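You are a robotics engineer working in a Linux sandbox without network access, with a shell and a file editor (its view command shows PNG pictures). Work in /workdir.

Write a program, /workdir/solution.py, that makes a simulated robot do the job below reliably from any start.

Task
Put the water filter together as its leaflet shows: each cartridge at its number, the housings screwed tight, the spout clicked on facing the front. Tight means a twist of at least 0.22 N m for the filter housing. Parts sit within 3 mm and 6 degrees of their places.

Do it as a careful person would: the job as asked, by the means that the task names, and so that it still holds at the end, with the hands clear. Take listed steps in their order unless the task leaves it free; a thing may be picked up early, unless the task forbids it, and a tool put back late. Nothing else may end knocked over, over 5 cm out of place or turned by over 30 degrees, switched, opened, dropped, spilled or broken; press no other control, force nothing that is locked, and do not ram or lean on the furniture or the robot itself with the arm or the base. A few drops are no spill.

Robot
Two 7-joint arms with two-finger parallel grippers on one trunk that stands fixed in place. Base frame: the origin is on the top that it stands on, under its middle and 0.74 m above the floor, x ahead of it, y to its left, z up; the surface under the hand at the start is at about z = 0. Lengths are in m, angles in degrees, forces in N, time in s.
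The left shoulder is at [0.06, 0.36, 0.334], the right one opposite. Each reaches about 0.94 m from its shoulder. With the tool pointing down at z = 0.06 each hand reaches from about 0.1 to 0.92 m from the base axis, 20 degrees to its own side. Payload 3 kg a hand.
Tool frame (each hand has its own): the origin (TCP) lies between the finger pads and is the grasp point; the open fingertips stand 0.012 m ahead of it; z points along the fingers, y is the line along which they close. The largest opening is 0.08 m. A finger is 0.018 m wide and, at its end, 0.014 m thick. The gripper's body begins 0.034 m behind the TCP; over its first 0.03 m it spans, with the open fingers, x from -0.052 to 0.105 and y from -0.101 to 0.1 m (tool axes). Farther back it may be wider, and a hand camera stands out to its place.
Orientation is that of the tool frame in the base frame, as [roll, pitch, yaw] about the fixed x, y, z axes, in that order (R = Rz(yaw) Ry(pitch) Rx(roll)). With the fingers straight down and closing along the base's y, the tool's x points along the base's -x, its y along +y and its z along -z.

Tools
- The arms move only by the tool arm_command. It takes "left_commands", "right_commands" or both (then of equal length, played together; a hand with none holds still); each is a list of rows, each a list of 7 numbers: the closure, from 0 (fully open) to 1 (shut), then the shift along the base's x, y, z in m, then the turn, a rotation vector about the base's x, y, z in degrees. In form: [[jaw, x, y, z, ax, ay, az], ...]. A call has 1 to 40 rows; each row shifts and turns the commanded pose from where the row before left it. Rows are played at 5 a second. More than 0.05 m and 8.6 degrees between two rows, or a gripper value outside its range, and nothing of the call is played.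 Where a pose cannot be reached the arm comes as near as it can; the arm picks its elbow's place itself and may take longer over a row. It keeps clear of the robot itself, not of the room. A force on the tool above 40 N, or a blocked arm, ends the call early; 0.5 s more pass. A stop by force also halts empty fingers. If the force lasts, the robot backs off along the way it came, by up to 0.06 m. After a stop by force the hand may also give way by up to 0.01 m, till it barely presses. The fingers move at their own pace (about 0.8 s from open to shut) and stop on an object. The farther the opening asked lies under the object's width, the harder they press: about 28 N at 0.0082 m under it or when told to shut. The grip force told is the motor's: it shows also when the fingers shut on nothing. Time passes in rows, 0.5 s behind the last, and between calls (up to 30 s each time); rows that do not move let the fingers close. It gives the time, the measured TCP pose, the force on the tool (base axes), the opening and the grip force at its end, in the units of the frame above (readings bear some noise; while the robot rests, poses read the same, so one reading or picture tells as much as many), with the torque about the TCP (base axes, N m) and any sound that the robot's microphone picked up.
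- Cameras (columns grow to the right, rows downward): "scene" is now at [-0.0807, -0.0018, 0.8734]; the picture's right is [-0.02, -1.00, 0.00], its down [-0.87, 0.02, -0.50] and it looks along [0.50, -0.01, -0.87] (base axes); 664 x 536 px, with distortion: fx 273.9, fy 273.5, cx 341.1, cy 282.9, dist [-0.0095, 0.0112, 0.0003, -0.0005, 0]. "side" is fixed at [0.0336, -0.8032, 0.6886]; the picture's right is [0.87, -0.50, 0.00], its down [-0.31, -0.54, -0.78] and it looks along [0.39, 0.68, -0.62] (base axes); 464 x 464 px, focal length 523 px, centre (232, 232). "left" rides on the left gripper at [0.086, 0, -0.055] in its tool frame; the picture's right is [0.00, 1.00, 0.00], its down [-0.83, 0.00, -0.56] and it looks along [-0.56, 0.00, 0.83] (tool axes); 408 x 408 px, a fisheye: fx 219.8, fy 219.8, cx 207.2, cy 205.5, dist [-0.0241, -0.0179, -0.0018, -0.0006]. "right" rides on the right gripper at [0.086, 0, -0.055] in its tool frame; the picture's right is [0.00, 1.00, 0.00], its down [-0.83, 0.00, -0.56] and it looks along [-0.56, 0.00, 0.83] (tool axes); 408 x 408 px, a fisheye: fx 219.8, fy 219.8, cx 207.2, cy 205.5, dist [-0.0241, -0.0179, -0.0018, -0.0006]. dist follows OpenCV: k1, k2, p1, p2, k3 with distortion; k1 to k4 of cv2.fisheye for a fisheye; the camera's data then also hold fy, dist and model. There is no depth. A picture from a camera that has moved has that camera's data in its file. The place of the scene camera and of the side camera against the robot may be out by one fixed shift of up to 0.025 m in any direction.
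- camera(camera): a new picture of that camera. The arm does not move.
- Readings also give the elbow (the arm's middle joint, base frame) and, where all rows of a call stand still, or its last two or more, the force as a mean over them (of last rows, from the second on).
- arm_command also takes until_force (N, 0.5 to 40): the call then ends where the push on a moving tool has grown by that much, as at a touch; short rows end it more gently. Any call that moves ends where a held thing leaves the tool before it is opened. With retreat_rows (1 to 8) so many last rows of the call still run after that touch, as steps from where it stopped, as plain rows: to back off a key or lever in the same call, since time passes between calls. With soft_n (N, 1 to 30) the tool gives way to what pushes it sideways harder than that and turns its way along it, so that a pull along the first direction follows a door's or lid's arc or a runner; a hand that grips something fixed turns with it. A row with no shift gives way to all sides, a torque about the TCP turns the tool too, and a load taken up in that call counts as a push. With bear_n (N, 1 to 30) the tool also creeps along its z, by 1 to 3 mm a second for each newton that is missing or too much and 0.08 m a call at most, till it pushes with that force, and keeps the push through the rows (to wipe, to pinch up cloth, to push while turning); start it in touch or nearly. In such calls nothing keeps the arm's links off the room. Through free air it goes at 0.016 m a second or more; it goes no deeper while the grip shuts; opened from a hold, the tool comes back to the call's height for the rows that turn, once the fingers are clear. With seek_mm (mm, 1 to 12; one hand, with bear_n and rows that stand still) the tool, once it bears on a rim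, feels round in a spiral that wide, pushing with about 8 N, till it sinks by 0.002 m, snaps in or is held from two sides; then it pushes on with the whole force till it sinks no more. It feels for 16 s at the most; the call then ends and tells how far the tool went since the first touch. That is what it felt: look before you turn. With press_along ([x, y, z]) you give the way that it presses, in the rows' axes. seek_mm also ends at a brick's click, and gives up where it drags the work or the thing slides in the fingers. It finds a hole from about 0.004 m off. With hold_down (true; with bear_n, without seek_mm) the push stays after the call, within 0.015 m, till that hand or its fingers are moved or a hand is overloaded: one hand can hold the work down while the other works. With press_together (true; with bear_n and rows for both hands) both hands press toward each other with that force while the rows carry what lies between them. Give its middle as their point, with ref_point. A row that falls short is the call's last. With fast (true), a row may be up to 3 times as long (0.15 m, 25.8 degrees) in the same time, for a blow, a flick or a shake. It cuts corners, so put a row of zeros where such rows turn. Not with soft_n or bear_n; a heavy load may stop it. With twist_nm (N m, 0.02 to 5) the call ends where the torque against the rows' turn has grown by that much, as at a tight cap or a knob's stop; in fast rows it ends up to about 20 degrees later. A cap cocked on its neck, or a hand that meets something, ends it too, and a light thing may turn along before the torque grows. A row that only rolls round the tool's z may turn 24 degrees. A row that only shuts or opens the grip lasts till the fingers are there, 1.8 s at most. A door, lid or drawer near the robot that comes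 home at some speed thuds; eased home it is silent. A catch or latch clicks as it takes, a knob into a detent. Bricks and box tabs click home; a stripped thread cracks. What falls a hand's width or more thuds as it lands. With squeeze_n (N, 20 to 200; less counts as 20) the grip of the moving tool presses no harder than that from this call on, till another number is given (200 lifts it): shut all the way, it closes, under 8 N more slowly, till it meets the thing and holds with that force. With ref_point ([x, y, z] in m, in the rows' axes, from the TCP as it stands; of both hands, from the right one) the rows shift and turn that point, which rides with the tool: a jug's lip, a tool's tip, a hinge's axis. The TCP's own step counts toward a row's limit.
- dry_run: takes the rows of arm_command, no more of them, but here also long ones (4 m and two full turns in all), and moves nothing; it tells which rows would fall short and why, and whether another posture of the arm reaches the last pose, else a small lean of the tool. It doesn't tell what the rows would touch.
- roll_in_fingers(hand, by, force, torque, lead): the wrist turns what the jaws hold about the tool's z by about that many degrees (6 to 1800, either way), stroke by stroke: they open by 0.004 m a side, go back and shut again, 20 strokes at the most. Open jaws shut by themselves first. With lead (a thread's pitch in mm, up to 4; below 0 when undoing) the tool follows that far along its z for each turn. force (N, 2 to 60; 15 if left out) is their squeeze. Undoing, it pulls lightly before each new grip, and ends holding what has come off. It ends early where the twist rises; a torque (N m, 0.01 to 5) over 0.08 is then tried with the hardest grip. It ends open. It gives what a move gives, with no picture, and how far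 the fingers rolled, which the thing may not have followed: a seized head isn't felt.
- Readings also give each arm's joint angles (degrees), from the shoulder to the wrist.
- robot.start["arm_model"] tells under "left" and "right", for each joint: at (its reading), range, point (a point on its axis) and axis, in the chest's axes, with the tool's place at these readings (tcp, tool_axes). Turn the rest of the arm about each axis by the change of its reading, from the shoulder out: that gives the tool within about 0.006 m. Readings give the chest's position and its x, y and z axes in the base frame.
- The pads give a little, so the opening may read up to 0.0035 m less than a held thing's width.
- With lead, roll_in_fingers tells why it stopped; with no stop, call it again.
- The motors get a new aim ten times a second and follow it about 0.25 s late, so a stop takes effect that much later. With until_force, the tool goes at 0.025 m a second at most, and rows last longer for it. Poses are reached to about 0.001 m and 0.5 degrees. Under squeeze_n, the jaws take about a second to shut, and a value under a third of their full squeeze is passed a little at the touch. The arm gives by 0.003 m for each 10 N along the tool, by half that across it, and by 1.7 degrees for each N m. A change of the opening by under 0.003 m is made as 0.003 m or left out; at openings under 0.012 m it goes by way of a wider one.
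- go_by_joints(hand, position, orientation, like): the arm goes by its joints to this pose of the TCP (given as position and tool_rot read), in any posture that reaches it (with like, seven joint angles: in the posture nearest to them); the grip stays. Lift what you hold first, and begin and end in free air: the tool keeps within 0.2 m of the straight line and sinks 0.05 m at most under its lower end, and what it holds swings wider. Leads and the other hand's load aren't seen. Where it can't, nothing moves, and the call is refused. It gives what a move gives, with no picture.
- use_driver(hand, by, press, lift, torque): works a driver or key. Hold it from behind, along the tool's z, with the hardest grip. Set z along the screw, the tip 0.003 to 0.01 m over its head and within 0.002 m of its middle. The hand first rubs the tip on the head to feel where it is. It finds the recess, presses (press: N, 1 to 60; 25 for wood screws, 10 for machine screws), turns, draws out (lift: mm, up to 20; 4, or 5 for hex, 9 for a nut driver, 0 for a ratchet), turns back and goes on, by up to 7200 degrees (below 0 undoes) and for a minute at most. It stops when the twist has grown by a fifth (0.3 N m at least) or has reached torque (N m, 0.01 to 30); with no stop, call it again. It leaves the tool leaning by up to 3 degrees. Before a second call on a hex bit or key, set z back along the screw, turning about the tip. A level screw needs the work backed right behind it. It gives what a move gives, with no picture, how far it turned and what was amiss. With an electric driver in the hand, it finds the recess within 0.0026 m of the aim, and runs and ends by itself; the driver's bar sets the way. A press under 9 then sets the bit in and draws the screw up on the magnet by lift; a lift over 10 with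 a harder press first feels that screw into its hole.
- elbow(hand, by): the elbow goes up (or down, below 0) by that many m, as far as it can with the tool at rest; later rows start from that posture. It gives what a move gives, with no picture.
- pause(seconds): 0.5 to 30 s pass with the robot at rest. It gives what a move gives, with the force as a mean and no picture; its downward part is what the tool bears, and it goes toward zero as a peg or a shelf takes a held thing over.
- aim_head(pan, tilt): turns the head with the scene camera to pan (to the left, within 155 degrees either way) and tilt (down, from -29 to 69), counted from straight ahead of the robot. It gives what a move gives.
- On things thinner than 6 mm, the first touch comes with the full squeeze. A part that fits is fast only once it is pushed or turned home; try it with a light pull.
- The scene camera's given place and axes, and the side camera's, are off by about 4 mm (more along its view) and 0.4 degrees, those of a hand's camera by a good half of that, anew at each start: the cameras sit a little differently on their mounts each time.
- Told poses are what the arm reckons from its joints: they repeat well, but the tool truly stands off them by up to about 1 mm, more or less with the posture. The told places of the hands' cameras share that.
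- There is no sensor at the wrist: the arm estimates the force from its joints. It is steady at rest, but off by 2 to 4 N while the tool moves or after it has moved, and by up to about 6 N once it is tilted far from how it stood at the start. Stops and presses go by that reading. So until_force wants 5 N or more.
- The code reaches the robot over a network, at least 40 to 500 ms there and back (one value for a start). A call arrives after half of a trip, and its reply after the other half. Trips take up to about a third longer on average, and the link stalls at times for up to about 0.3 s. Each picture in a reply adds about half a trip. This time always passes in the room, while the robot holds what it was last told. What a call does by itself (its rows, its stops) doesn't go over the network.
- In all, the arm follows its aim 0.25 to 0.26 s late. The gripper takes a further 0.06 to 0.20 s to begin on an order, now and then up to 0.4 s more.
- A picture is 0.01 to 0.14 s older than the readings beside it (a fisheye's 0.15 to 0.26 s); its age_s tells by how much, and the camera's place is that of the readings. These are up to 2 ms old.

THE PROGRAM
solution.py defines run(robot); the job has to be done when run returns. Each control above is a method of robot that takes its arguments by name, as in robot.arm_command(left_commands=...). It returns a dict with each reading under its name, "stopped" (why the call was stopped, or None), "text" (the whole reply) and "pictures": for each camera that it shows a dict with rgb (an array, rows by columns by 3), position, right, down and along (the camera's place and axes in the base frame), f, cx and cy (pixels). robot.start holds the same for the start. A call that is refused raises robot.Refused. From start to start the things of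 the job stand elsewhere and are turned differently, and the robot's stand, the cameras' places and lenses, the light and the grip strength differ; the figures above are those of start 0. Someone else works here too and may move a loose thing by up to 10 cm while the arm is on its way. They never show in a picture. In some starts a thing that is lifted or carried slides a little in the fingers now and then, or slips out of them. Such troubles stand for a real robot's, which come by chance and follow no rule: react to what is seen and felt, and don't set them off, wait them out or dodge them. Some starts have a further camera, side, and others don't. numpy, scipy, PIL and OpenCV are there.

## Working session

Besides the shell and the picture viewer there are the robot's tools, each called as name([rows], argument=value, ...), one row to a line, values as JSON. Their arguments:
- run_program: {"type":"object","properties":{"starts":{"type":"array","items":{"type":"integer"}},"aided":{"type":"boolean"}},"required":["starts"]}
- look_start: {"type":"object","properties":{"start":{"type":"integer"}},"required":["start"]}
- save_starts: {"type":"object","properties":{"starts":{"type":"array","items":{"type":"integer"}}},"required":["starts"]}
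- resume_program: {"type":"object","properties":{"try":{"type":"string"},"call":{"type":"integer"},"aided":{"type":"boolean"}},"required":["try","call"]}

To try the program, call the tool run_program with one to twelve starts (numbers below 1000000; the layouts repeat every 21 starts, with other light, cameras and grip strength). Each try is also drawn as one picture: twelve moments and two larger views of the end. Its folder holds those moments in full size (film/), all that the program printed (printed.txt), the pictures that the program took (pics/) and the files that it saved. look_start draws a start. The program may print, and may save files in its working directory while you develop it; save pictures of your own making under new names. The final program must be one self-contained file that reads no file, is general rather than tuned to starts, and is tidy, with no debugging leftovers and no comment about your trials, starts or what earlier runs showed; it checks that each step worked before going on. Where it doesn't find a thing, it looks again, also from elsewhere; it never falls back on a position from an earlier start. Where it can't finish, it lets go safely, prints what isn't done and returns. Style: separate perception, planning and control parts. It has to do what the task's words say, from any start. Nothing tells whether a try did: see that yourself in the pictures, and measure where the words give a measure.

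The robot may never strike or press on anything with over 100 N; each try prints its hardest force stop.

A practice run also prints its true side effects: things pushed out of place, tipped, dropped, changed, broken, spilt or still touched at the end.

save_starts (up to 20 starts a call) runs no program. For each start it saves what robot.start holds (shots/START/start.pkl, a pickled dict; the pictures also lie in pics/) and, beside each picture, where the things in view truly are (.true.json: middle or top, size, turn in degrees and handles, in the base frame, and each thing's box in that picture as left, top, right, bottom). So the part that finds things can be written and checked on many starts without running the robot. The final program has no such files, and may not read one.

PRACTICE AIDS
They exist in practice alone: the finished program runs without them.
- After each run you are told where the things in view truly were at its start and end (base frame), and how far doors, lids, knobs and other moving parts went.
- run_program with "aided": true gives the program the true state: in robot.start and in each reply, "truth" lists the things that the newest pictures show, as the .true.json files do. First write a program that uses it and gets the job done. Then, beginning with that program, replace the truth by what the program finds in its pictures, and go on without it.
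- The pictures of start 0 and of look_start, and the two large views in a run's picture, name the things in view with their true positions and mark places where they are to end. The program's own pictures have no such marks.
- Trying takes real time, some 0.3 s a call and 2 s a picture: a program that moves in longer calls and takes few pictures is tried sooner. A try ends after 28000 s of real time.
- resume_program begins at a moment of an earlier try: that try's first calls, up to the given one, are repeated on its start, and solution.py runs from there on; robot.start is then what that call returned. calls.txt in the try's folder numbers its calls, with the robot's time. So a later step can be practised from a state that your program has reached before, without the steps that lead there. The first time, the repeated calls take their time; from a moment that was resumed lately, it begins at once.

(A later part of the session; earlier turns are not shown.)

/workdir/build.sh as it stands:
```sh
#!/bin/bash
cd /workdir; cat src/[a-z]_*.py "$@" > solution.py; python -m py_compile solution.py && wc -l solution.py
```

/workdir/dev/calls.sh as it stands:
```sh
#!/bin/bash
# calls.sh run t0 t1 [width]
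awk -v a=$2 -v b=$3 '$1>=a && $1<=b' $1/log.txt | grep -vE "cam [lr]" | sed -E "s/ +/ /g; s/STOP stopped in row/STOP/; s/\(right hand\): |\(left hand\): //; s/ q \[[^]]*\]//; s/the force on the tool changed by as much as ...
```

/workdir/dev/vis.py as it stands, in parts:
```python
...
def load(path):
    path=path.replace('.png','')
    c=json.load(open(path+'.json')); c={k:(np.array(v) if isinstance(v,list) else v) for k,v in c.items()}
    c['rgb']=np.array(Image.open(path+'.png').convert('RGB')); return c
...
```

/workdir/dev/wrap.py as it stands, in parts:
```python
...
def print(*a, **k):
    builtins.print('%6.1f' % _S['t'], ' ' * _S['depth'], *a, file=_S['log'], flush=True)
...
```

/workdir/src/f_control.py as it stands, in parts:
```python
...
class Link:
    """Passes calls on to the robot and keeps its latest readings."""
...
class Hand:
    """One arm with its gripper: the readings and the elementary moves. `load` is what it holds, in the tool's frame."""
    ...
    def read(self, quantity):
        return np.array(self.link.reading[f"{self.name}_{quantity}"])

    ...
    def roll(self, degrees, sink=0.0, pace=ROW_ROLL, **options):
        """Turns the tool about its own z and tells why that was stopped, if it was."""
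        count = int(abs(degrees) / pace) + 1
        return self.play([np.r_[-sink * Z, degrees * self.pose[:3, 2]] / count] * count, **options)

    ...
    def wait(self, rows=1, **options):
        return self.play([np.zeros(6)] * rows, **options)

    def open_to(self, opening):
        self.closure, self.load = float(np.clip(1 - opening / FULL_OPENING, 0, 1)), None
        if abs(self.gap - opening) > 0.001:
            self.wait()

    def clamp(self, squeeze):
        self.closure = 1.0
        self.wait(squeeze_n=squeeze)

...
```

run_program(starts=[1,2,3,4,5,6], aided=true)

```text
start 1: the program ran to its end; ended at 1141 s after 674 calls; force stops 0; side effects: none; picture: runs/026_start1/film.png
truly, at the start (base frame, m): sealing ring middle [0.305, 0.334, 0.021], turned -90.0 degrees; sediment cartridge middle [0.482, 0.476, 0.048], turned 4.0 degrees; end cap middle [0.392, -0.191, 0.007], turned -169.0 degrees; sealing ring middle [0.377, 0.334, 0.021], turned -90.0 degrees; carbon cartridge middle [0.221, 0.409, 0.048], turned -56.0 degrees; end cap middle [0.205, -0.322, 0.007], turned -39.0 degrees; sealing ring middle [0.449, 0.333, 0.021], turned -90.0 degrees; block cartridge middle [0.328, 0.419, 0.048], turned -41.0 degrees; end cap middle [0.532, -0.186, 0.007], turned 53.0 degrees; filter housing middle [0.191, -0.11, 0.026], turned -18.0 degrees; filter housing middle [0.315, -0.122, 0.052], turned -59.0 degrees; filter housing middle [0.562, -0.051, 0.052], turned -45.0 degrees; filter spout middle [0.452, 0.036, 0.01], turned -83.0 degrees; filter leaflet middle [0.638, 0.23, 0.133], turned -87.0 degrees; water filter base middle [0.32, 0.107, 0.03], turned -90.0 degrees; seal rest middle [0.377, 0.334, 0.009],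 turned -90.0 degrees
truly, at the end (base frame, m): sealing ring middle [0.32, 0.123, 0.041], turned -94.0 degrees; sediment cartridge middle [0.321, 0.212, 0.086], turned -31.0 degrees; end cap middle [0.322, 0.122, 0.132], turned -124.0 degrees; sealing ring middle [0.32, 0.033, 0.04], turned -109.0 degrees; carbon cartridge middle [0.321, 0.122, 0.086], turned -101.0 degrees; end cap middle [0.321, 0.033, 0.132], turned -102.0 degrees; sealing ring middle [0.32, 0.213, 0.04], turned -29.0 degrees; block cartridge middle [0.32, 0.033, 0.086], turned -118.0 degrees; end cap middle [0.321, 0.212, 0.132], turned 111.0 degrees; filter housing middle [0.32, 0.032, 0.095], turned -41.0 degrees; filter housing middle [0.32, 0.122, 0.095], turned 62.0 degrees; filter housing middle [0.32, 0.212, 0.095], turned -25.0 degrees; filter spout middle [0.452, 0.036, 0.01], turned -83.0 degrees; seal rest middle [0.377, 0.333, 0.009], turned -90.0 degrees; filter leaflet middle [0.638, 0.23, 0.133], turned -87.0 degrees

start 2: the program ran to its end; ended at 1021 s after 531 calls; force stops 0; side effects: none; picture: runs/026_start2/film.png
truly, at the start (base frame, m): sealing ring middle [0.186, 0.259, 0.021], turned -101.0 degrees; sediment cartridge middle [0.474, 0.326, 0.048], turned 49.0 degrees; end cap middle [0.154, -0.118, 0.007], turned 43.0 degrees; sealing ring middle [0.256, 0.245, 0.021], turned -101.0 degrees; carbon cartridge middle [0.253, 0.353, 0.048], turned 166.0 degrees; end cap middle [0.083, -0.119, 0.007], turned 63.0 degrees; sealing ring middle [0.327, 0.231, 0.021], turned -101.0 degrees; block cartridge middle [0.41, 0.416, 0.048], turned 170.0 degrees; end cap middle [0.263, -0.36, 0.007], turned 52.0 degrees; filter housing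 middle [0.241, -0.272, 0.052], turned -58.0 degrees; filter housing middle [0.341, -0.215, 0.026], turned 109.0 degrees; filter housing middle [0.439, -0.156, 0.052], turned -75.0 degrees; filter spout middle [0.409, -0.036, 0.01], turned 145.0 degrees; filter leaflet middle [0.6, 0.004, 0.133], turned -90.0 degrees; seal rest middle [0.256, 0.245, 0.009], turned -101.0 degrees
truly, at the end (base frame, m): sealing ring middle [0.27, -0.069, 0.041], turned -70.0 degrees; sediment cartridge middle [0.269, 0.112, 0.086], turned 18.0 degrees; end cap middle [0.269, 0.113, 0.132], turned 177.0 degrees; sealing ring middle [0.269, 0.021, 0.04], turned -52.0 degrees; carbon cartridge middle [0.269, 0.022, 0.086], turned 159.0 degrees; end cap middle [0.27, -0.069, 0.132], turned 61.0 degrees; sealing ring middle [0.268, 0.112, 0.041], turned -70.0 degrees; block cartridge middle [0.27, -0.068, 0.086], turned 96.0 degrees; end cap middle [0.27, 0.022, 0.133], turned 88.0 degrees; filter housing middle [0.269, 0.022, 0.095], turned -55.0 degrees; filter housing middle [0.341, -0.215, 0.026], turned 109.0 degrees; filter housing middle [0.269, 0.112, 0.095], turned -22.0 degrees; filter spout middle [0.409, -0.036, 0.01], turned 145.0 degrees; seal rest middle [0.255, 0.246, 0.009], turned -101.0 degrees

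start 3: the program ran to its end; ended at 1152 s after 639 calls; force stops 4, the hardest at 67 N; side effects: none; picture: runs/026_start3/film.png
truly, at the start (base frame, m): sealing ring middle [0.269, 0.235, 0.021], turned -93.0 degrees; sediment cartridge middle [0.413, 0.331, 0.048], turned 11.0 degrees; end cap middle [0.044, -0.223, 0.007], turned 152.0 degrees; sealing ring middle [0.341, 0.231, 0.021], turned -93.0 degrees; carbon cartridge middle [0.302, 0.325, 0.048], turned -59.0 degrees; end cap middle [0.123, -0.11, 0.007], turned -20.0 degrees; sealing ring middle [0.413, 0.227, 0.021], turned -93.0 degrees; block cartridge middle [0.288, 0.446, 0.048], turned -33.0 degrees; end cap middle [0.4, -0.336, 0.007], turned -166.0 degrees; filter housing middle [0.227, -0.272, 0.026], turned 55.0 degrees; filter housing middle [0.346, -0.267, 0.052], turned -94.0 degrees; filter housing middle [0.448, -0.231, 0.026], turned -147.0 degrees; filter spout middle [0.403, -0.076, 0.031], turned 172.0 degrees; filter leaflet middle [0.578, 0.09, 0.133], turned -86.0 degrees; seal rest middle [0.341, 0.231, 0.009], turned -93.0 degrees
truly, at the end (base frame, m): sealing ring middle [0.171, -0.006, 0.04], turned -90.0 degrees; sediment cartridge middle [0.282, 0.135, 0.086], turned -72.0 degrees; end cap middle [0.172, -0.007, 0.132], turned 75.0 degrees; sealing ring middle [0.226, 0.064, 0.04], turned 172.0 degrees; carbon cartridge middle [0.226, 0.064, 0.086], turned -146.0 degrees; end cap middle [0.226, 0.065, 0.132], turned -90.0 degrees; sealing ring middle [0.282, 0.135, 0.04], turned -78.0 degrees; block cartridge middle [0.171, -0.006, 0.086], turned -124.0 degrees; end cap middle [0.283, 0.134, 0.132], turned -172.0 degrees; filter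 housing middle [0.227, 0.064, 0.095], turned -50.0 degrees; filter housing middle [0.282, 0.135, 0.095], turned -67.0 degrees; filter housing middle [0.171, -0.006, 0.095], turned -62.0 degrees; filter spout middle [0.112, -0.042, 0.069], turned -128.0 degrees; seal rest middle [0.341, 0.232, 0.009], turned -93.0 degrees; filter leaflet middle [0.578, 0.09, 0.133], turned -86.0 degrees

start 4: the program ran to its end; ended at 762 s after 471 calls; force stops 7, the hardest at 50 N; side effects: none; picture: runs/026_start4/film.png
truly, at the start (base frame, m): sealing ring middle [0.306, 0.205, 0.021], turned -98.0 degrees; sediment cartridge middle [0.327, 0.286, 0.048], turned -117.0 degrees; end cap middle [0.228, -0.319, 0.007], turned 23.0 degrees; sealing ring middle [0.377, 0.195, 0.021], turned -98.0 degrees; carbon cartridge middle [0.181, 0.282, 0.048], turned -48.0 degrees; end cap middle [0.539, -0.387, 0.007], turned -62.0 degrees; sealing ring middle [0.449, 0.185, 0.021], turned -98.0 degrees; block cartridge middle [0.365, 0.357, 0.048], turned -131.0 degrees; end cap middle [0.446, -0.358, 0.007], turned 153.0 degrees; filter housing middle [0.201, -0.185, 0.052], turned -113.0 degrees; filter housing middle [0.308, -0.313, 0.052], turned -47.0 degrees; filter housing middle [0.439, -0.209, 0.026], turned 94.0 degrees; filter spout middle [0.462, -0.002, 0.031], turned -172.0 degrees; filter leaflet middle [0.618, 0.085, 0.133], turned -90.0 degrees; seal rest middle [0.377, 0.195, 0.009], turned -98.0 degrees; water filter base middle [0.32, -0.043, 0.03], turned -90.0 degrees
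truly, at the end (base frame, m): sealing ring middle [0.321, -0.028, 0.041], turned -65.0 degrees; sediment cartridge middle [0.32, 0.062, 0.086], turned -118.0 degrees; end cap middle [0.228, -0.319, 0.007], turned 23.0 degrees; sealing ring middle [0.319, 0.062, 0.041], turned -112.0 degrees; carbon cartridge middle [0.32, -0.028, 0.086], turned -105.0 degrees; end cap middle [0.32, 0.062, 0.132], turned 12.0 degrees; sealing ring middle [0.321, -0.118, 0.041], turned -134.0 degrees; block cartridge middle [0.321, -0.118, 0.086], turned 124.0 degrees; end cap middle [0.32, -0.028, 0.132], turned -162.0 degrees; filter housing middle [0.201, -0.185, 0.052], turned -113.0 degrees; filter housing middle [0.308, -0.313, 0.052], turned -47.0 degrees; filter housing middle [0.439, -0.209, 0.026], turned 94.0 degrees; filter spout middle [0.462, -0.002, 0.031], turned -172.0 degrees; seal rest middle [0.364, 0.202, 0.009], turned -98.0 degrees

start 5: the program ran to its end; ended at 987 s after 577 calls; force stops 0; side effects: none; picture: runs/026_start5/film.png
truly, at the start (base frame, m): sealing ring middle [0.327, 0.199, 0.021], turned -91.0 degrees; sediment cartridge middle [0.413, 0.285, 0.048], turned -106.0 degrees; end cap middle [0.241, -0.348, 0.007], turned 11.0 degrees; sealing ring middle [0.399, 0.198, 0.021], turned -91.0 degrees; carbon cartridge middle [0.236, 0.307, 0.048], turned 165.0 degrees; end cap middle [0.187, -0.227, 0.007], turned 93.0 degrees; sealing ring middle [0.471, 0.197, 0.021], turned -91.0 degrees; block cartridge middle [0.332, 0.479, 0.048], turned 36.0 degrees; end cap middle [0.218, -0.506, 0.007], turned 27.0 degrees; filter housing middle [0.299, -0.277, 0.052], turned -105.0 degrees; filter housing middle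 [0.387, -0.263, 0.052], turned -87.0 degrees; filter housing middle [0.518, -0.205, 0.026], turned 15.0 degrees; filter spout middle [0.485, -0.11, 0.031], turned -143.0 degrees; filter leaflet middle [0.641, 0.067, 0.133], turned -91.0 degrees; seal rest middle [0.399, 0.198, 0.009], turned -91.0 degrees
truly, at the end (base frame, m): sealing ring middle [0.456, -0.494, 0.041], turned 162.0 degrees; sediment cartridge middle [0.542, -0.335, 0.086], turned -172.0 degrees; end cap middle [0.499, -0.415, 0.132], turned 36.0 degrees; sealing ring middle [0.499, -0.415, 0.041], turned -135.0 degrees; carbon cartridge middle [0.499, -0.414, 0.086], turned 144.0 degrees; end cap middle [0.459, -0.494, 0.133], turned 81.0 degrees; sealing ring middle [0.541, -0.336, 0.041], turned -165.0 degrees; block cartridge middle [0.458, -0.494, 0.086], turned -126.0 degrees; end cap middle [0.542, -0.335, 0.132], turned 37.0 degrees; filter housing middle [0.499, -0.414, 0.095], turned 146.0 degrees; filter housing middle [0.541, -0.335, 0.095], turned -77.0 degrees; filter housing middle [0.518, -0.205, 0.026], turned 15.0 degrees; filter spout middle [0.333, -0.236, 0.031], turned -164.0 degrees; water filter base middle [0.492, -0.428, 0.03], turned -118.0 degrees; seal rest middle [0.4, 0.198, 0.009], turned -91.0 degrees

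start 6: the program ran to its end; ended at 467 s after 227 calls; force stops 0; side effects: none; picture: runs/026_start6/film.png
truly, at the start (base frame, m): sealing ring middle [0.348, 0.234, 0.021], turned -85.0 degrees; sediment cartridge middle [0.427, 0.334, 0.048], turned -76.0 degrees; end cap middle [0.498, -0.352, 0.007], turned 72.0 degrees; sealing ring middle [0.42, 0.24, 0.021], turned -85.0 degrees; carbon cartridge middle [0.234, 0.316, 0.048], turned -31.0 degrees; end cap middle [0.635, -0.157, 0.007], turned -26.0 degrees; sealing ring middle [0.492, 0.246, 0.021], turned -85.0 degrees; block cartridge middle [0.349, 0.391, 0.048], turned 83.0 degrees; end cap middle [0.415, -0.38, 0.007], turned -49.0 degrees; filter housing middle [0.232, -0.232, 0.052], turned -115.0 degrees; filter housing middle [0.365, -0.285, 0.052], turned -80.0 degrees; filter housing middle [0.461, -0.212, 0.026], turned 92.0 degrees; filter spout middle [0.467, -0.044, 0.01], turned 158.0 degrees; water filter base middle [0.32, 0.007, 0.03], turned -90.0 degrees; filter leaflet middle [0.649, 0.1, 0.133], turned -93.0 degrees; seal rest middle [0.42, 0.24, 0.009], turned -85.0 degrees
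truly, at the end (base frame, m): sealing ring middle [0.321, -0.068, 0.041], turned -103.0 degrees; sediment cartridge middle [0.741, 0.499, 0.017], turned -151.0 degrees; end cap middle [0.498, -0.352, 0.007], turned 72.0 degrees; sealing ring middle [0.32, 0.113, 0.041], turned -57.0 degrees; carbon cartridge middle [0.234, 0.316, 0.048], turned -31.0 degrees; end cap middle [0.635, -0.157, 0.007], turned -26.0 degrees; sealing ring middle [0.321, 0.022, 0.041], turned -101.0 degrees; block cartridge middle [0.344, 0.401, 0.048], turned 99.0 degrees; end cap middle [0.415, -0.38, 0.007], turned -49.0 degrees; filter housing middle [0.232, -0.232, 0.052], turned -115.0 degrees; filter housing middle [0.365, -0.285, 0.052], turned -80.0 degrees; filter housing middle [0.461, -0.212, 0.026], turned 92.0 degrees; filter spout middle [0.467, -0.044, 0.01], turned 158.0 degrees; seal rest middle [0.418, 0.239, 0.009], turned -85.0 degrees
```

```bash
cd /workdir; cat > dev/events.sh <<'E'
#!/bin/bash
# setbacks and outcomes only
for r in "$@"; do echo "== $r"; grep -E "^ *[0-9.]+ +((ring|cartridge|cap|housing) [123]|spout|Stopped|Not done|Clearing up|The water)[:  ]|Traceback|Error|heard.*(thud|crack)" $r/log.txt | grep -v "^ *[0-9.]* *[>=]" | sed -E "s/ +/ /g; s/stopped( in row [0-9]+)? \((left|right) hand\): //; s/; the commanded.*//; s/^( [0-9.]+) \. (#[0-9]+).*(thud|crack).*/\1 \2 \3/" | cut -c1-${W:-150}; done
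E
chmod +x dev/events.sh; dev/events.sh runs/026_start*; cat dev/moves.py
```

```text
== runs/026_start1
 159.6 ring 2: the part is not on its seat
 171.8 #107 thud
 237.8 ring 3: no ring is within reach
 595.0 . #380 arm r 10 x [ 0. -0. 150. 0. 0. 0.] -> [ 314.5 -122.2 240.7] [-179.8 0. -104.9] F [ 0.6 -0.1 -1.5] Mz -0.07 gap 23.8 0.0 STOP the held th
 595.0 housing 1: the right hand was stopped: the held thing left the tool
 959.1 spout: no spout is within reach
 970.2 spout: no spout is within reach
 993.8 spout: no spout is within reach
1014.5 spout: no spout is within reach
1034.6 spout: no spout is within reach
1051.9 spout: no spout is within reach
1074.5 spout: no spout is within reach
1095.3 spout: no spout is within reach
1115.5 spout: no spout is within reach
1131.6 spout: no spout is within reach
1131.6 Stopped: spout could not be fitted
1141.3 Not done: spout
== runs/026_start2
 776.9 housing 3: no housing is within reach
 798.8 housing 3: no housing is within reach
 826.4 housing 3: no housing is within reach
 853.0 housing 3: no housing is within reach
 874.9 housing 3: no housing is within reach
 903.9 housing 3: no housing is within reach
 930.9 housing 3: no housing is within reach
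 958.4 housing 3: no housing is within reach
 980.7 housing 3: no housing is within reach
1006.3 housing 3: no housing is within reach
1006.3 Stopped: housing 3 could not be fitted
1021.3 Not done: housing 3, spout
== runs/026_start3
 511.7 cap 3: go_by_joints was refused: it found no way there; nothing moved
 520.4 cap 3: go_by_joints was refused: it found no way there; nothing moved
 529.3 cap 3: go_by_joints was refused: it found no way there; nothing moved
 568.7 cap 3: there is no clear way for the left arm
 568.7 cap 3: there is no clear way for the left arm
 593.7 cap 3: go_by_joints was refused: it found no way there; nothing moved
 824.4 housing 2: the base is not where it was
1152.1 The water filter is put together.
== runs/026_start4
 82.3 . #37 arm l 10 x [ -0. -0. 150. 0. 0. 0.] -> [432.4 168.4 181.2] [179.9 0.1 135. ] F [-0.9 -0.2 -0.7] Mz -0.04 gap 0.0 0.2 STOP the held thing l
 82.3 ring 1: the left hand was stopped: the held thing left the tool
 182.9 ring 2: the fingers did not get down beside the ring
 204.8 ring 2: the fingers did not get down beside the ring
 279.5 ring 3: the fingers did not get down beside the ring
 291.3 ring 3: the left hand was stopped: the force on the tool passed its limit at 49 N (the readings are from after the stop)
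 589.2 cap 3: go_by_joints was refused: it found no way there; nothing moved
 596.9 cap 3: go_by_joints was refused: it found no way there; nothing moved
 607.2 cap 3: go_by_joints was refused: it found no way there; nothing moved
 647.2 cap 3: go_by_joints was refused: it found no way there; nothing moved
 654.3 cap 3: go_by_joints was refused: it found no way there; nothing moved
 666.0 cap 3: go_by_joints was refused: it found no way there; nothing moved
 704.8 cap 3: go_by_joints was refused: it found no way there; nothing moved
 712.4 cap 3: go_by_joints was refused: it found no way there; nothing moved
 722.5 cap 3: go_by_joints was refused: it found no way there; nothing moved
 758.5 cap 3: go_by_joints was refused: it found no way there; nothing moved
 758.5 Stopped: cap 3 could not be fitted
 761.9 Not done: cap 3, housing 1, housing 2, housing 3, spout
== runs/026_start5
 192.0 ring 3: the part is not on its seat
 544.2 cap 3: the left hand fell short
 781.8 housing 2: the part is not on its seat
 785.0 . #489 go_ r -> [ 521.6 -420.4 372.4] [ 179.9 -30. -160. ] F [-1.9 0.8 0.3] Mz -0.01 gap 0.0 31.8 STOP the held thing left the tool
 785.0 housing 2: the right arm was stopped: the held thing left the tool
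 797.4 housing 2: no housing is within reach
 835.8 housing 2: the spout has moved
 864.8 housing 2: no housing is within reach
 882.0 housing 2: no housing is within reach
 904.9 housing 2: no housing is within reach
 927.3 housing 2: no housing is within reach
 948.5 housing 2: no housing is within reach
 974.7 housing 2: no housing is within reach
 974.7 Stopped: housing 2 could not be fitted
 986.9 Not done: housing 2, housing 3, spout
== runs/026_start6
 213.2 . #139 go_ l -> [407.7 250. 241.7] [179.8 -0.4 139.6] F [1.1 2.6 0.8] Mz 0.15 gap 0.0 30.9 STOP the held thing left the tool
 213.2 cartridge 1: the left arm was stopped: the held thing left the tool
 226.1 cartridge 1: no cartridge 1 is within reach
 248.6 cartridge 1: no cartridge 1 is within reach
 278.3 cartridge 1: no cartridge 1 is within reach
 303.1 cartridge 1: no cartridge 1 is within reach
 334.9 cartridge 1: no cartridge 1 is within reach
 360.8 cartridge 1: no cartridge 1 is within reach
 393.3 cartridge 1: no cartridge 1 is within reach
 419.0 cartridge 1: no cartridge 1 is within reach
 452.7 cartridge 1: no cartridge 1 is within reach
 452.7 Stopped: cartridge 1 could not be fitted
 467.1 Not done: cartridge 1, cartridge 2, cartridge 3, cap 1, cap 2, cap 3, housing 1, housing 2, housing 3, spout
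"""lists when things truly moved while not being the held/worked part"""
import pickle,sys,numpy as np
rec,looks=pickle.load(open(sys.argv[1]+'/record.pkl','rb')); names=sys.argv[2:] or ['base','rest','leaflet']
last={}
for i,(n,k,r) in enumerate(rec):
    if not isinstance(r,dict): continue
    for x in r.get('truth') or []:
        if any(w in x['name'] for w in names):
            p=np.r_[np.array(x['centre'])*1e3,x['yaw']]; q=last.get(x['name'])
            if q is not None and np.abs(p-q[0]).max()>2.5: print('#%d-%d t=%.0f'%(q[1],i,r['time_s']),x['name'],q[0],'->',p); last[x['name']]=(p,i)
            elif q is None: last[x['name']]=(p,i)
            else: last[x['name']]=(q[0],i)
```

```bash
cd /workdir && python dev/moves.py runs/026_start5; dev/calls.sh runs/026_start5 735 786 175 | grep -v "^ *[a-z]"
```

```text
#413-414 t=658 water filter base [320. -43.  30. -90.] -> [316. -41.  30. -90.]
#480-481 t=773 water filter base [316. -41.  30. -90.] -> [322. -41.  91. -89.]
#482-483 t=775 water filter base [322. -41.  91. -89.] -> [319. -38.  91. -89.]
#483-484 t=777 water filter base [319. -38.  91. -89.] -> [321. -37.  72. -89.]
#484-485 t=780 water filter base [321. -37.  72. -89.] -> [321. -37.  48. -89.]
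#485-486 t=782 water filter base [321. -37.  48. -89.] -> [322. -37. 126. -89.]
#486-487 t=784 water filter base [322. -37. 126. -89.] -> [ 542. -419.  249. -120.]
 735.8 . #461 arm r 1 x [0] -> [314.9 -26.6 135.4] [179.8 -0.2 154.5] F [0.1 0.4 -2.3] Mz -0.09 gap 62.4 0.0 
 738.9 . #462 arm r 12 x [0. 0. 1.6 0.4 -1.1 234.9] -> [315. -26.8 136.6] [-179.6 -0.1 29.8] F [-1.5 -0.8 -0.5] Mz -0.2 gap 62.4 0.0 
 740.4 . #463 arm r 1 x [0] {squeeze_n: 40} -> [315.5 -27.6 136.8] [-179.7 0. 29.4] F [-1.2 -4.5 0.3] Mz -0.23 gap 51.9 41.4 
 745.5 . #464 arm r 16 x [0. 0. -2. -0.6 1.1 -235.] {twist_nm: 0.4} -> [316.2 -27.5 134.5] [-179.7 -0.2 154.1] F [3.9 -2.6 -2.1] Mz -0.11 gap 51.9 40.7 
 746.5 . #465 arm r 1 x [0] -> [315. -26.5 135.4] [179.8 -0.5 154.3] F [-0.4 -0.9 -0.9] Mz -0.12 gap 62.9 0.0 
 749.5 . #466 arm r 12 x [0. 0. 1.6 1.5 -1.6 235.1] -> [315.2 -26.7 135.9] [-179.4 0.2 29.6] F [-1.8 -2. -0.9] Mz -0.16 gap 62.9 0.1 
 750.4 . #467 arm r 1 x [-0.1 0.3 0.9 -0.3 -0.4 0.3] -> [315. -26.4 136.8] [-179.7 -0.2 29.6] F [-0.9 -0.8 -0.5] Mz -0.07 gap 62.9 0.1 
 752.1 . #468 arm r 1 x [0] {squeeze_n: 40} -> [315.8 -27.4 137.] [179.8 0. 29.7] F [3.1 -3.1 -0.6] Mz -0.07 gap 51.1 41.5 
 756.0 . #469 arm r 16 x [0. 0. -2. 0.4 -0.7 -235.] {twist_nm: 0.4} -> [316. -27.6 135.] [180. -0.2 154.8] F [2.7 -4.5 -1.4] Mz -0.14 gap 51.1 41.0 
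 757.4 . #470 arm r 1 x [0] -> [316. -27.6 135.] [180. -0.2 154.8] F [-1. -0.8 -1.4] Mz -0.19 gap 63.1 0.1 
 760.6 . #471 arm r 12 x [0. 0. 2. 0.7 -0.3 234.9] -> [315. -26.2 137.8] [-179.3 0.4 29.7] F [-0.8 -1.8 1.2] Mz -0.16 gap 63.1 0.1 
 761.4 . #472 arm r 1 x [0.1 -0.1 -0.6 -0.3 -0.6 0.2] -> [314.9 -26.1 137.8] [-180. 0.2 30.] F [0. -1.5 0.4] Mz -0.03 gap 63.1 0.1 
 762.3 . #473 arm r 1 x [0.2 -0.2 -0.6 0.1 -0.1 0.] -> [314.8 -27. 136.7] [-180. 0.2 30.] F [0.1 -1.7 -0.1] Mz -0.13 gap 63.1 0.1 
 763.1 . #474 arm r 1 x [0.3 0.6 0.2 0.1 -0.1 0.] -> [315.8 -25.8 136.6] [179.7 -0.2 29.9] F [0.6 -1.9 -0.9] Mz -0.01 gap 63.1 0.1 
 764.0 . #475 arm r 1 x [-0.5 -0.4 0.3 0.1 0.3 0.1] -> [315. -26.1 137.] [-179.8 0. 30.] F [0. -1.8 -1.9] Mz -0.06 gap 63.1 0.0 
 765.7 . #476 arm r 1 x [0] {squeeze_n: 40} -> [315.9 -27.6 137.2] [-179.9 0. 29.8] F [2.7 -5.4 -1.5] Mz -0.12 gap 51.9 41.2 
 768.7 . #477 arm r 16 x [0. 0. -2. -0.2 0.4 -235.] {twist_nm: 0.4} -> [315.7 -27.2 136.] [-179.9 -0.3 -121.] F [-1.2 0.2 -1.7] Mz -0.91 gap 51.8 40.3 STOP 12 the torque grew 
 769.8 . #478 arm r 9 x [0. 0. 0. -0. -0.1 -16.] {twist_nm: 0.4} -> [315.7 -27.2 135.9] [-179.8 -0.3 -121.] F [-2.1 -1.2 0.1] Mz 0.19 gap 51.8 40.0 STOP 3 the torque grew by t
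 770.8 . #479 arm r 9 x [0. 0. 0. 0. -0.1 -16.] {twist_nm: 0.4} -> [315.7 -27.2 135.9] [-179.7 -0.3 -121.5] F [1.8 3.9 -4.] Mz -0.45 gap 51.8 39.8 STOP 2 the torque grew by th
 771.9 . #480 arm r 1 x [0] -> [312.6 -24.8 136.1] [-179.6 -0.3 -121.3] F [-10.8 7.4 -2.] Mz -0.42 gap 61.3 0.1 
 773.1 . #481 arm r 3 x [-0.2 0.6 70] -> [314. -27.3 197.6] [179.5 -0.1 -121.] F [-1.1 -1.4 -28.7] Mz -0.16 gap 62.9 0.4 
 775.1 . #483 arm r 1 x [0] -> [314.4 -26.9 197.7] [179.7 0. -120.9] F [-0.6 -1.5 -22.3] Mz -0.03 gap 51.8 41.1 
 776.6 . #484 arm r 4 x [0.7 0.6 -18.7 -0.2 -0.3 0.9] {until_force: 9} -> [316.2 -26.4 179.] [179.8 0.2 -120.3] F [-2. -0.9 -20.8] Mz -0.09 gap 51.8 41.6 
 779.8 . #485 arm r 13 x [0. 0. -25. 0] {until_force: 7} -> [316. -26.5 154.6] [179.9 0.1 -120.3] F [-1.2 -1.3 -22.2] Mz 0.03 gap 51.8 40.7 
 781.8 . #486 arm r 3 x [0. -0.2 70] -> [316.8 -25.9 232.7] [-179.8 -0.2 -120.3] F [-1.5 -1.1 -27.1] Mz -0.16 gap 51.8 40.9 
 781.8 housing 2: the part is not on its seat
 781.8 > recover 
 781.8 > survey 
 784.0 . #487 go_ r -> [521.7 -420.8 370.6] [-179.8 -29.9 -160.1] F [1.8 0.8 -25.7] Mz -0.17 gap 51.0 38.2 
 785.0 . #489 go_ r -> [521.6 -420.4 372.4] [179.9 -30. -160.] F [-1.9 0.8 0.3] Mz -0.01 gap 0.0 31.8 STOP stopped the held thing left the tool
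 785.0 housing 2: the right arm was stopped: stopped the held thing left the tool
 785.0 > recover 
 785.0 > survey Traceback (most recent call last):
  File "/workdir/dev/moves.py", line 10, in <module>
    if q is not None and np.abs(p-q[0]).max()>2.5: print('#%d-%d t=%.0f'%(q[1],i,r['time_s']),x['name'],q[0],'->',p); last[x['name']]=(p,i)
                                                                                 ~^^^^^^^^^^
KeyError: 'time_s'
```

```bash
cd /workdir && python dev/moves.py runs/026_start3; dev/calls.sh runs/026_start3 796 825 175 | grep -v "^ *[a-z]"
```

```text
#439-440 t=787 water filter base [270.   7.  30. -90.] -> [271.   1.  30. -89.]
#440-441 t=789 water filter base [271.   1.  30. -89.] -> [268.  20.  78. -89.]
#441-442 t=791 water filter base [268.  20.  78. -89.] -> [ 219.   52.   30. -128.]
 798.3 . #446 arm r 13 x [0. 0. -25. 0] {until_force: 7} -> [269.8 114.1 159.4] [180. 0.1 -30.] F [-1.3 -0.2 1.8] Mz 0.19 gap 0.0 31.6 STOP 13 force
 799.7 . #447 arm r 3 x [0.1 -0.1 70] -> [269.9 113.6 229.3] [-179.9 0.1 -30.] F [-0.7 0.4 -1.2] Mz 0.06 gap 0.0 31.1 
 799.7 = gauge 0.4 (0.2s)
 799.7 > complete housing 2
 799.7 = next_pick <right [247.5 -242.2 28.5] tilt 35 yaw 54 cost 377> (2.5s)
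 799.7 > pick_up <right [247.5 -242.2 28.5] tilt 35 yaw 54 cost 377>
 803.7 . #448 arm r 1 x [0] -> [269.6 113.8 229.2] [-179.9 0.1 -30.] F [-0.7 0.4 -1.2] Mz 0.06 gap 69.7 0.1 
 806.3 . #449 go_ r -> [309.4 -157.5 179.] [179.8 -34.8 -126.2] F [1.1 0.8 1.5] Mz 0.19 gap 69.7 0.1 
 806.3 = track housing at [225.9 -272. 26.] lean 90.0 | err [-1.1 0] tt 90 (0.2s)
 810.4 . #452 arm r 12 x [-46.6 -62.6 -110.5 -0.3 -0. 0.9] -> [262.1 -218.9 67.9] [-179.9 -35.3 -125.2] F [-0.1 0.5 1.1] Mz 0.21 gap 69.7 0.0 
 810.4 = track housing at [226.4 -272.2 26.] lean 90.0 | err [-0.6 -0.2 0.] tt 90 (0.2s)
 813.7 . #454 arm r 10 x [-14.8 -24.4 -39.4 0.3 -0.1 -0.7] {until_force: 9} -> [247.2 -243.5 29.4] [-179.9 -34.7 -125.7] F [-0.1 0.1 2.4] Mz 0.15 gap 69.7 0.0 
 815.6 . #455 arm r 1 x [0] {squeeze_n: 40} -> [247.3 -243.6 29.5] [-179.9 -34.7 -125.7] F [-0.3 0. 2.8] Mz 0.14 gap 51.4 42.5 
 818.7 . #456 arm r 12 x [61.8 84.9 150] -> [308.8 -158.1 179.2] [-179.9 -34.7 -125.7] F [-0.4 -0.4 -1.1] Mz 0.07 gap 51.4 41.7 
 818.7 = check_load in tool [27.6 0.1 23.3] [-46.9 -0.3] housing at [287.8 -187.3 175.8] lean 89.7 | err [-0.2 -0.3 -0.2] tt 90 (0.2s)
 818.7 = next_place <right [272.1 22.8 131.] tilt -55 yaw 179 cost 243> True (0.0s)
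 818.7 > insert housing 2 <right [272.1 22.8 131.] tilt -55 yaw 179 cost 243>
 821.9 . #458 go_ r -> [311. -101.1 244.] [136. 6.3 -72.3] F [-0.9 -0.5 0.5] Mz 0.08 gap 51.4 42.0 
 824.4 . #459 go_ r -> [272.1 22.9 258.4] [-179.2 55.1 -0.7] F [0.4 -1.5 0.8] Mz 0.14 gap 51.4 42.4 
 824.4 = check_load in tool [27.1 -0.1 23.6] [-47. -0.3] housing at [268.2 23.4 222.7] lean 0.1 | err [-0.8 0.4 -0.3] tt 1 (0.2s)
 824.4 housing 2: the base is not where it was
 824.4 > recover 
 824.4 > survey 
```

```bash
cd /workdir && dev/calls.sh runs/026_start3 779 791 175 | grep -v "^ *[a-z]"; grep -n "^47[4-9]\|^ *47[4-9]" runs/026_start5/calls.txt | cut -c1-160; cat > dev/x1.py <<'E'

def run(robot):
    link = Link(robot); h = Hand('right', link); out = open('x.txt', 'w')
    def show(tag):
        r = link.reading; t = [x for x in r.get('truth') or [] if 'housing' in x['name'] and abs(x['centre'][1] + 0.027) < 0.02]; b = [x for x in r.get('truth') or [] if 'base' in x['name']]
        print(tag, 't %.1f' % r['time_s'], 'yaw %.1f' % r['right_tool_rot'][2], 'M', r['right_moment'], 'F', r['right_ft_force'], 'gap %.1f' % (h.gap * 1e3), r['right_grip_force'], [(x['centre'][2], x['yaw']) for x in t], [(x['yaw']) for x in b], (r['stopped'] or '')[:60], r.get('heard') or '', file=out, flush=True)
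    h.clamp(25); show('clamp')
    h.roll(125, 0.001, 15); show('fast')
    for k in range(22):
        h.roll(1.5, 0, 15); h.wait(3); show('step %d' % k)
    h.open_to(0.063); show('open')
    h.clamp(25); show('clamp')
    for k in range(10):
        h.roll(-0.5, 0, 15); h.wait(3); show('back %d' % k)
    h.open_to(0.063); show('open')
E
./build.sh dev/x1.py
```

```text
 780.3 . #436 arm r 1 x [0] {squeeze_n: 40} -> [269. 113.2 137.4] [-179.7 0. 89.6] F [0.4 -0.7 0.6] Mz 0.05 gap 51.7 41.7 
 782.2 . #437 arm r 18 x [0. 0. -2.1 -1.3 0. -255.] {twist_nm: 0.4} -> [268.7 112.3 136.5] [-179.9 0.3 20.8] F [-3.3 0. 1.8] Mz -0.68 gap 51.9 42.0 STOP 7 the torque grew by t
 783.7 . #438 arm r 9 x [0. 0. 0. -0.1 -0. -16.] {twist_nm: 0.4} -> [269.9 114.3 136.3] [-180. 0.1 18.8] F [0. -7.2 7.] Mz 0.02 gap 51.7 42.0 STOP 4 the force on the tool pass
 784.7 . #439 arm r 9 x [0. 0. 0. -0. -0. -16.] {twist_nm: 0.4} -> [269.8 110.8 136.2] [179.9 0.1 19.] F [-0.9 -7.5 5.2] Mz 0.52 gap 51.7 41.9 STOP 2 the force on the tool pas
 787.3 . #440 arm r 1 x [0] -> [271.4 102.3 136.1] [-179.7 0.3 19.1] F [3.5 -9.9 3.9] Mz 0.3 gap 61.3 0.0 STOP 1 the force on the tool passed its limit at 67 N (the readings a
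 788.7 . #441 arm r 3 x [0.5 -0.2 70] -> [269.9 105.7 197.6] [-176.4 -0.9 19.] F [-0.6 -0.5 -26.8] Mz 0.02 gap 62.8 0.0 
 790.9 . #442 go_ r -> [268.5 113.5 209.4] [180. 0.1 -29.9] F [-0.3 -0.2 0.3] Mz -0.04 gap 62.8 0.2 
474:474 763.1 s arm_command
475:475 764.0 s arm_command
476:476 765.7 s arm_command
477:477 768.7 s arm_command
478:478 769.8 s arm_command
479:479 770.8 s arm_command
1969 solution.py
```

resume_program(try="runs/026_start5", call=475, aided=true)

```text
start 5: the program ran to its end; ended at 839 s after 69 calls; force stops 0; side effects: none; picture: runs/027_start5/film.png
truly, at the start (base frame, m): sealing ring middle [0.327, 0.199, 0.021], turned -91.0 degrees; sediment cartridge middle [0.413, 0.285, 0.048], turned -106.0 degrees; end cap middle [0.241, -0.348, 0.007], turned 11.0 degrees; sealing ring middle [0.399, 0.198, 0.021], turned -91.0 degrees; carbon cartridge middle [0.236, 0.307, 0.048], turned 165.0 degrees; end cap middle [0.187, -0.227, 0.007], turned 93.0 degrees; sealing ring middle [0.471, 0.197, 0.021], turned -91.0 degrees; block cartridge middle [0.332, 0.479, 0.048], turned 36.0 degrees; end cap middle [0.218, -0.506, 0.007], turned 27.0 degrees; filter housing middle [0.299, -0.277, 0.052], turned -105.0 degrees; filter housing middle [0.387, -0.263, 0.052], turned -87.0 degrees; filter housing middle [0.518, -0.205, 0.026], turned 15.0 degrees; filter spout middle [0.485, -0.11, 0.031], turned -143.0 degrees; filter leaflet middle [0.641, 0.067, 0.133], turned -91.0 degrees; seal rest middle [0.399, 0.198, 0.009], turned -91.0 degrees
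truly, at the end (base frame, m): sealing ring middle [0.316, -0.117, 0.041], turned -178.0 degrees; sediment cartridge middle [0.315, 0.062, 0.086], turned -136.0 degrees; end cap middle [0.315, -0.027, 0.132], turned 72.0 degrees; sealing ring middle [0.316, -0.028, 0.041], turned -107.0 degrees; carbon cartridge middle [0.315, -0.027, 0.086], turned 180.0 degrees; end cap middle [0.317, -0.117, 0.132], turned 107.0 degrees; sealing ring middle [0.315, 0.062, 0.04], turned -136.0 degrees; block cartridge middle [0.316, -0.118, 0.086], turned -99.0 degrees; end cap middle [0.315, 0.063, 0.132], turned 73.0 degrees; filter housing middle [0.316, -0.027, 0.095], turned -171.0 degrees; filter housing middle [0.315, 0.063, 0.095], turned -48.0 degrees; filter housing middle [0.518, -0.205, 0.026], turned 15.0 degrees; filter spout middle [0.485, -0.11, 0.031], turned -143.0 degrees; water filter base middle [0.316, -0.042, 0.03], turned -90.0 degrees; seal rest middle [0.4, 0.198, 0.009], turned -91.0 degrees; filter leaflet middle [0.641, 0.067, 0.133], turned -91.0 degrees
```

```bash
cd /workdir && cat runs/027_start5/x.txt
```

```text
clamp t 765.4 yaw 29.8 M [0.03, -0.08, -0.1] F [2.8, -4.6, -1.5] gap 51.9 24.1 [(0.096, -37.0)] [-90.0]  
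fast t 767.9 yaw -95.2 M [-0.11, 0.02, -0.02] F [1.2, -2.2, -2.0] gap 51.9 24.3 [(0.095, -162.0)] [-90.0]  
step 0 t 769.9 yaw -96.8 M [0.03, -0.1, -0.02] F [1.0, -2.9, -2.3] gap 51.9 24.5 [(0.095, -164.0)] [-90.0]  
step 1 t 772.0 yaw -98.0 M [0.01, 0.04, -0.16] F [1.3, -2.6, -2.1] gap 51.9 24.6 [(0.095, -165.0)] [-90.0]  
step 2 t 774.1 yaw -99.6 M [0.12, 0.04, -0.14] F [0.6, -3.0, -0.9] gap 51.9 24.6 [(0.095, -166.0)] [-90.0]  
step 3 t 776.2 yaw -101.2 M [-0.01, -0.12, -0.06] F [1.0, -2.6, -1.9] gap 51.9 24.7 [(0.095, -168.0)] [-90.0]  
step 4 t 778.3 yaw -102.9 M [0.07, -0.13, -0.2] F [1.1, -3.0, -0.7] gap 51.9 24.7 [(0.095, -170.0)] [-90.0]  
step 5 t 780.4 yaw -104.1 M [0.01, -0.19, -0.06] F [0.0, -3.2, -0.7] gap 51.9 24.3 [(0.095, -171.0)] [-90.0]  
step 6 t 782.5 yaw -105.7 M [0.13, -0.11, -0.03] F [0.2, -3.2, -0.6] gap 51.9 24.3 [(0.095, -172.0)] [-90.0]  
step 7 t 784.5 yaw -107.3 M [0.0, -0.14, -0.1] F [1.2, -3.5, -1.3] gap 51.9 24.3 [(0.095, -174.0)] [-90.0]  
step 8 t 786.6 yaw -108.9 M [0.03, 0.25, -0.04] F [1.7, -2.6, -0.8] gap 51.9 24.4 [(0.095, -176.0)] [-90.0]  
step 9 t 788.7 yaw -110.0 M [0.24, 0.1, -0.06] F [1.6, -3.1, -1.9] gap 51.9 24.4 [(0.095, -174.0)] [-90.0]  
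step 10 t 790.8 yaw -111.7 M [0.07, 0.05, 0.0] F [1.7, -3.0, -0.4] gap 51.9 24.6 [(0.095, -176.0)] [-90.0]  
step 11 t 792.9 yaw -113.3 M [0.1, 0.2, 0.02] F [3.6, -2.3, -2.1] gap 51.9 24.2 [(0.095, -177.0)] [-90.0]  
step 12 t 795.0 yaw -114.5 M [0.18, 0.01, -0.07] F [3.5, -3.4, -2.1] gap 51.8 23.5 [(0.095, -176.0)] [-90.0]  
step 13 t 797.1 yaw -116.0 M [0.07, -0.14, -0.11] F [3.2, -2.3, -1.9] gap 51.4 21.9 [(0.095, -175.0)] [-90.0]  
step 14 t 799.2 yaw -117.6 M [-0.13, -0.27, -0.09] F [2.8, -2.4, -1.7] gap 51.4 21.8 [(0.095, -176.0)] [-90.0]  
step 15 t 801.2 yaw -119.1 M [0.16, -0.15, 0.04] F [2.8, -2.7, -0.5] gap 51.5 22.6 [(0.095, -172.0)] [-90.0]  
step 16 t 803.3 yaw -120.6 M [-0.07, -0.25, -0.22] F [3.2, -1.8, -0.4] gap 51.5 22.0 [(0.095, -173.0)] [-90.0]  
step 17 t 805.6 yaw -122.3 M [-0.01, -0.2, -0.15] F [3.1, -2.4, -2.0] gap 51.5 22.1 [(0.095, -175.0)] [-90.0]  
step 18 t 807.7 yaw -123.8 M [-0.36, -0.12, -0.22] F [4.1, -0.5, -1.5] gap 51.8 23.6 [(0.095, -173.0)] [-90.0]  
step 19 t 809.8 yaw -125.2 M [-0.06, 0.06, -0.11] F [4.1, -2.1, -0.8] gap 51.8 23.6 [(0.095, -175.0)] [-90.0]  
step 20 t 811.9 yaw -126.8 M [0.02, 0.14, -0.07] F [3.6, -1.9, 0.0] gap 51.8 24.1 [(0.095, -176.0)] [-90.0]  
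step 21 t 814.0 yaw -128.1 M [0.21, 0.26, -0.15] F [4.0, -3.1, -0.6] gap 51.9 24.3 [(0.095, -176.0)] [-90.0]  
open t 815.4 yaw -128.0 M [0.1, 0.15, -0.19] F [0.9, -0.9, -0.6] gap 62.9 0.1 [(0.095, -176.0)] [-90.0]  
clamp t 816.9 yaw -128.0 M [0.08, 0.12, -0.19] F [0.8, -0.8, -0.5] gap 51.9 23.7 [(0.095, -176.0)] [-90.0]  
back 0 t 819.0 yaw -127.7 M [0.01, 0.0, -0.12] F [4.6, -3.3, -0.8] gap 51.9 24.4 [(0.095, -175.0)] [-90.0]  
back 1 t 821.0 yaw -127.3 M [0.08, 0.04, -0.01] F [4.2, -3.6, -1.0] gap 51.9 24.3 [(0.095, -175.0)] [-90.0]  
back 2 t 823.1 yaw -126.9 M [0.24, 0.08, -0.08] F [3.7, -3.9, -0.9] gap 51.9 25.0 [(0.095, -174.0)] [-90.0]  
back 3 t 825.2 yaw -126.2 M [0.16, -0.13, -0.07] F [3.7, -3.5, -1.1] gap 51.9 24.3 [(0.095, -174.0)] [-90.0]  
back 4 t 827.3 yaw -125.9 M [0.24, -0.06, -0.05] F [3.9, -4.0, -1.3] gap 51.9 24.8 [(0.095, -173.0)] [-90.0]  
back 5 t 829.4 yaw -125.5 M [0.17, -0.08, -0.05] F [3.5, -3.8, -0.9] gap 51.9 25.1 [(0.095, -173.0)] [-90.0]  
back 6 t 831.5 yaw -124.9 M [0.05, -0.1, -0.11] F [3.5, -3.8, -1.0] gap 51.9 24.5 [(0.095, -172.0)] [-90.0]  
back 7 t 833.6 yaw -124.4 M [0.17, 0.0, -0.06] F [3.0, -4.0, -1.0] gap 51.9 24.8 [(0.095, -172.0)] [-90.0]  
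back 8 t 835.6 yaw -123.9 M [0.16, -0.11, -0.12] F [3.3, -3.8, -1.1] gap 51.9 24.6 [(0.095, -172.0)] [-90.0]  
back 9 t 837.7 yaw -123.3 M [0.17, -0.18, -0.16] F [3.6, -3.9, -1.2] gap 51.9 24.3 [(0.095, -171.0)] [-90.0]  
open t 839.2 yaw -123.2 M [0.18, -0.1, -0.13] F [-0.4, -1.4, -1.2] gap 62.9 0.0 [(0.095, -171.0)] [-90.0]  
```

```bash
cd /workdir && python - <<'E'
import pickle
rec,_=pickle.load(open('/workdir/runs/026_start5/record.pkl','rb'))
for i in range(452,482):
    n,k,r=rec[i]
    if isinstance(r,dict) and 'right_tool_rot' in r: print(i,r['right_tool_rot'][2],r['right_moment'][2],[(x['centre'][2],x['yaw']) for x in r['truth'] if 'housing' in x['name'] and abs(x['centre'][1]+0.027)<0.02],end=' | ')
E
python - <<'E'
s=open('/workdir/dev/x1.py').read()
s=s[:s.index("    h.clamp(25); show('clamp')")]+'''    h.clamp(200); show('clamp')
    h.roll(130, 0.001, 15); show('fast')
    for k in range(22):
        h.roll(1.5, 0, 15); h.wait(3); show('step %d' % k)
    h.open_to(0.063); show('open')
    h.wait(10); show('wait')
    h.clamp(200); show('clamp')
    for k in range(14):
        h.roll(-1, 0, 15); h.wait(3); show('back %d' % k)
    h.open_to(0.063); show('open')
'''
open('/workdir/dev/x1.py','w').write(s)
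E
./build.sh dev/x1.py
```

```text
453 29.9 0.03 [(0.104, -178.0)] | 454 30.1 -0.1 [(0.104, -178.0)] | 455 155.3 0.0 [(0.102, -53.0)] | 456 155.4 0.02 [(0.102, -53.0)] | 457 30.3 -0.15 [(0.102, -53.0)] | 458 30.0 -0.16 [(0.102, -53.0)] | 459 29.4 0.0 [(0.102, -53.0)] | 460 154.5 -0.15 [(0.1, 73.0)] | 461 154.5 -0.09 [(0.1, 72.0)] | 462 29.8 -0.2 [(0.1, 72.0)] | 463 29.4 -0.23 [(0.1, 72.0)] | 464 154.1 -0.11 [(0.098, -163.0)] | 465 154.3 -0.12 [(0.098, -163.0)] | 466 29.6 -0.16 [(0.098, -163.0)] | 467 29.6 -0.07 [(0.098, -163.0)] | 468 29.7 -0.07 [(0.098, -162.0)] | 469 154.8 -0.14 [(0.096, -37.0)] | 470 154.8 -0.19 [(0.096, -37.0)] | 471 29.7 -0.16 [(0.096, -37.0)] | 472 30.0 -0.03 [(0.096, -37.0)] | 473 30.0 -0.13 [(0.096, -37.0)] | 474 29.9 -0.01 [(0.096, -37.0)] | 475 30.0 -0.06 [(0.096, -37.0)] | 476 29.8 -0.12 [(0.096, -37.0)] | 477 -121.0 -0.91 [(0.095, 175.0)] | 478 -121.0 0.19 [(0.095, 175.0)] | 479 -121.5 -0.45 [(0.095, 175.0)] | 480 -121.3 -0.42 [(0.095, 175.0)] | 481 -121.0 -0.16 [(0.156, 175.0)] | 1970 solution.py
```

resume_program(try="runs/026_start5", call=475, aided=true)

```text
start 5: the program ran to its end; ended at 851 s after 78 calls; force stops 0; side effects: none; picture: runs/028_start5/film.png
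truly, at the start (base frame, m): sealing ring middle [0.327, 0.199, 0.021], turned -91.0 degrees; sediment cartridge middle [0.413, 0.285, 0.048], turned -106.0 degrees; end cap middle [0.241, -0.348, 0.007], turned 11.0 degrees; sealing ring middle [0.399, 0.198, 0.021], turned -91.0 degrees; carbon cartridge middle [0.236, 0.307, 0.048], turned 165.0 degrees; end cap middle [0.187, -0.227, 0.007], turned 93.0 degrees; sealing ring middle [0.471, 0.197, 0.021], turned -91.0 degrees; block cartridge middle [0.332, 0.479, 0.048], turned 36.0 degrees; end cap middle [0.218, -0.506, 0.007], turned 27.0 degrees; filter housing middle [0.299, -0.277, 0.052], turned -105.0 degrees; filter housing middle [0.387, -0.263, 0.052], turned -87.0 degrees; filter housing middle [0.518, -0.205, 0.026], turned 15.0 degrees; filter spout middle [0.485, -0.11, 0.031], turned -143.0 degrees; filter leaflet middle [0.641, 0.067, 0.133], turned -91.0 degrees; seal rest middle [0.399, 0.198, 0.009], turned -91.0 degrees
truly, at the end (base frame, m): sealing ring middle [0.315, -0.117, 0.041], turned -178.0 degrees; sediment cartridge middle [0.315, 0.062, 0.086], turned -136.0 degrees; sealing ring middle [0.316, -0.028, 0.041], turned -106.0 degrees; carbon cartridge middle [0.315, -0.027, 0.086], turned 179.0 degrees; end cap middle [0.316, -0.117, 0.132], turned 107.0 degrees; sealing ring middle [0.315, 0.062, 0.04], turned -136.0 degrees; block cartridge middle [0.316, -0.118, 0.086], turned -99.0 degrees; filter housing middle [0.315, -0.027, 0.095], turned -160.0 degrees; filter housing middle [0.315, 0.063, 0.095], turned -48.0 degrees; filter housing middle [0.518, -0.205, 0.026], turned 15.0 degrees; filter spout middle [0.485, -0.11, 0.031], turned -143.0 degrees; water filter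 base middle [0.315, -0.042, 0.03], turned -90.0 degrees; seal rest middle [0.4, 0.198, 0.009], turned -91.0 degrees; filter leaflet middle [0.641, 0.067, 0.133], turned -91.0 degrees
```

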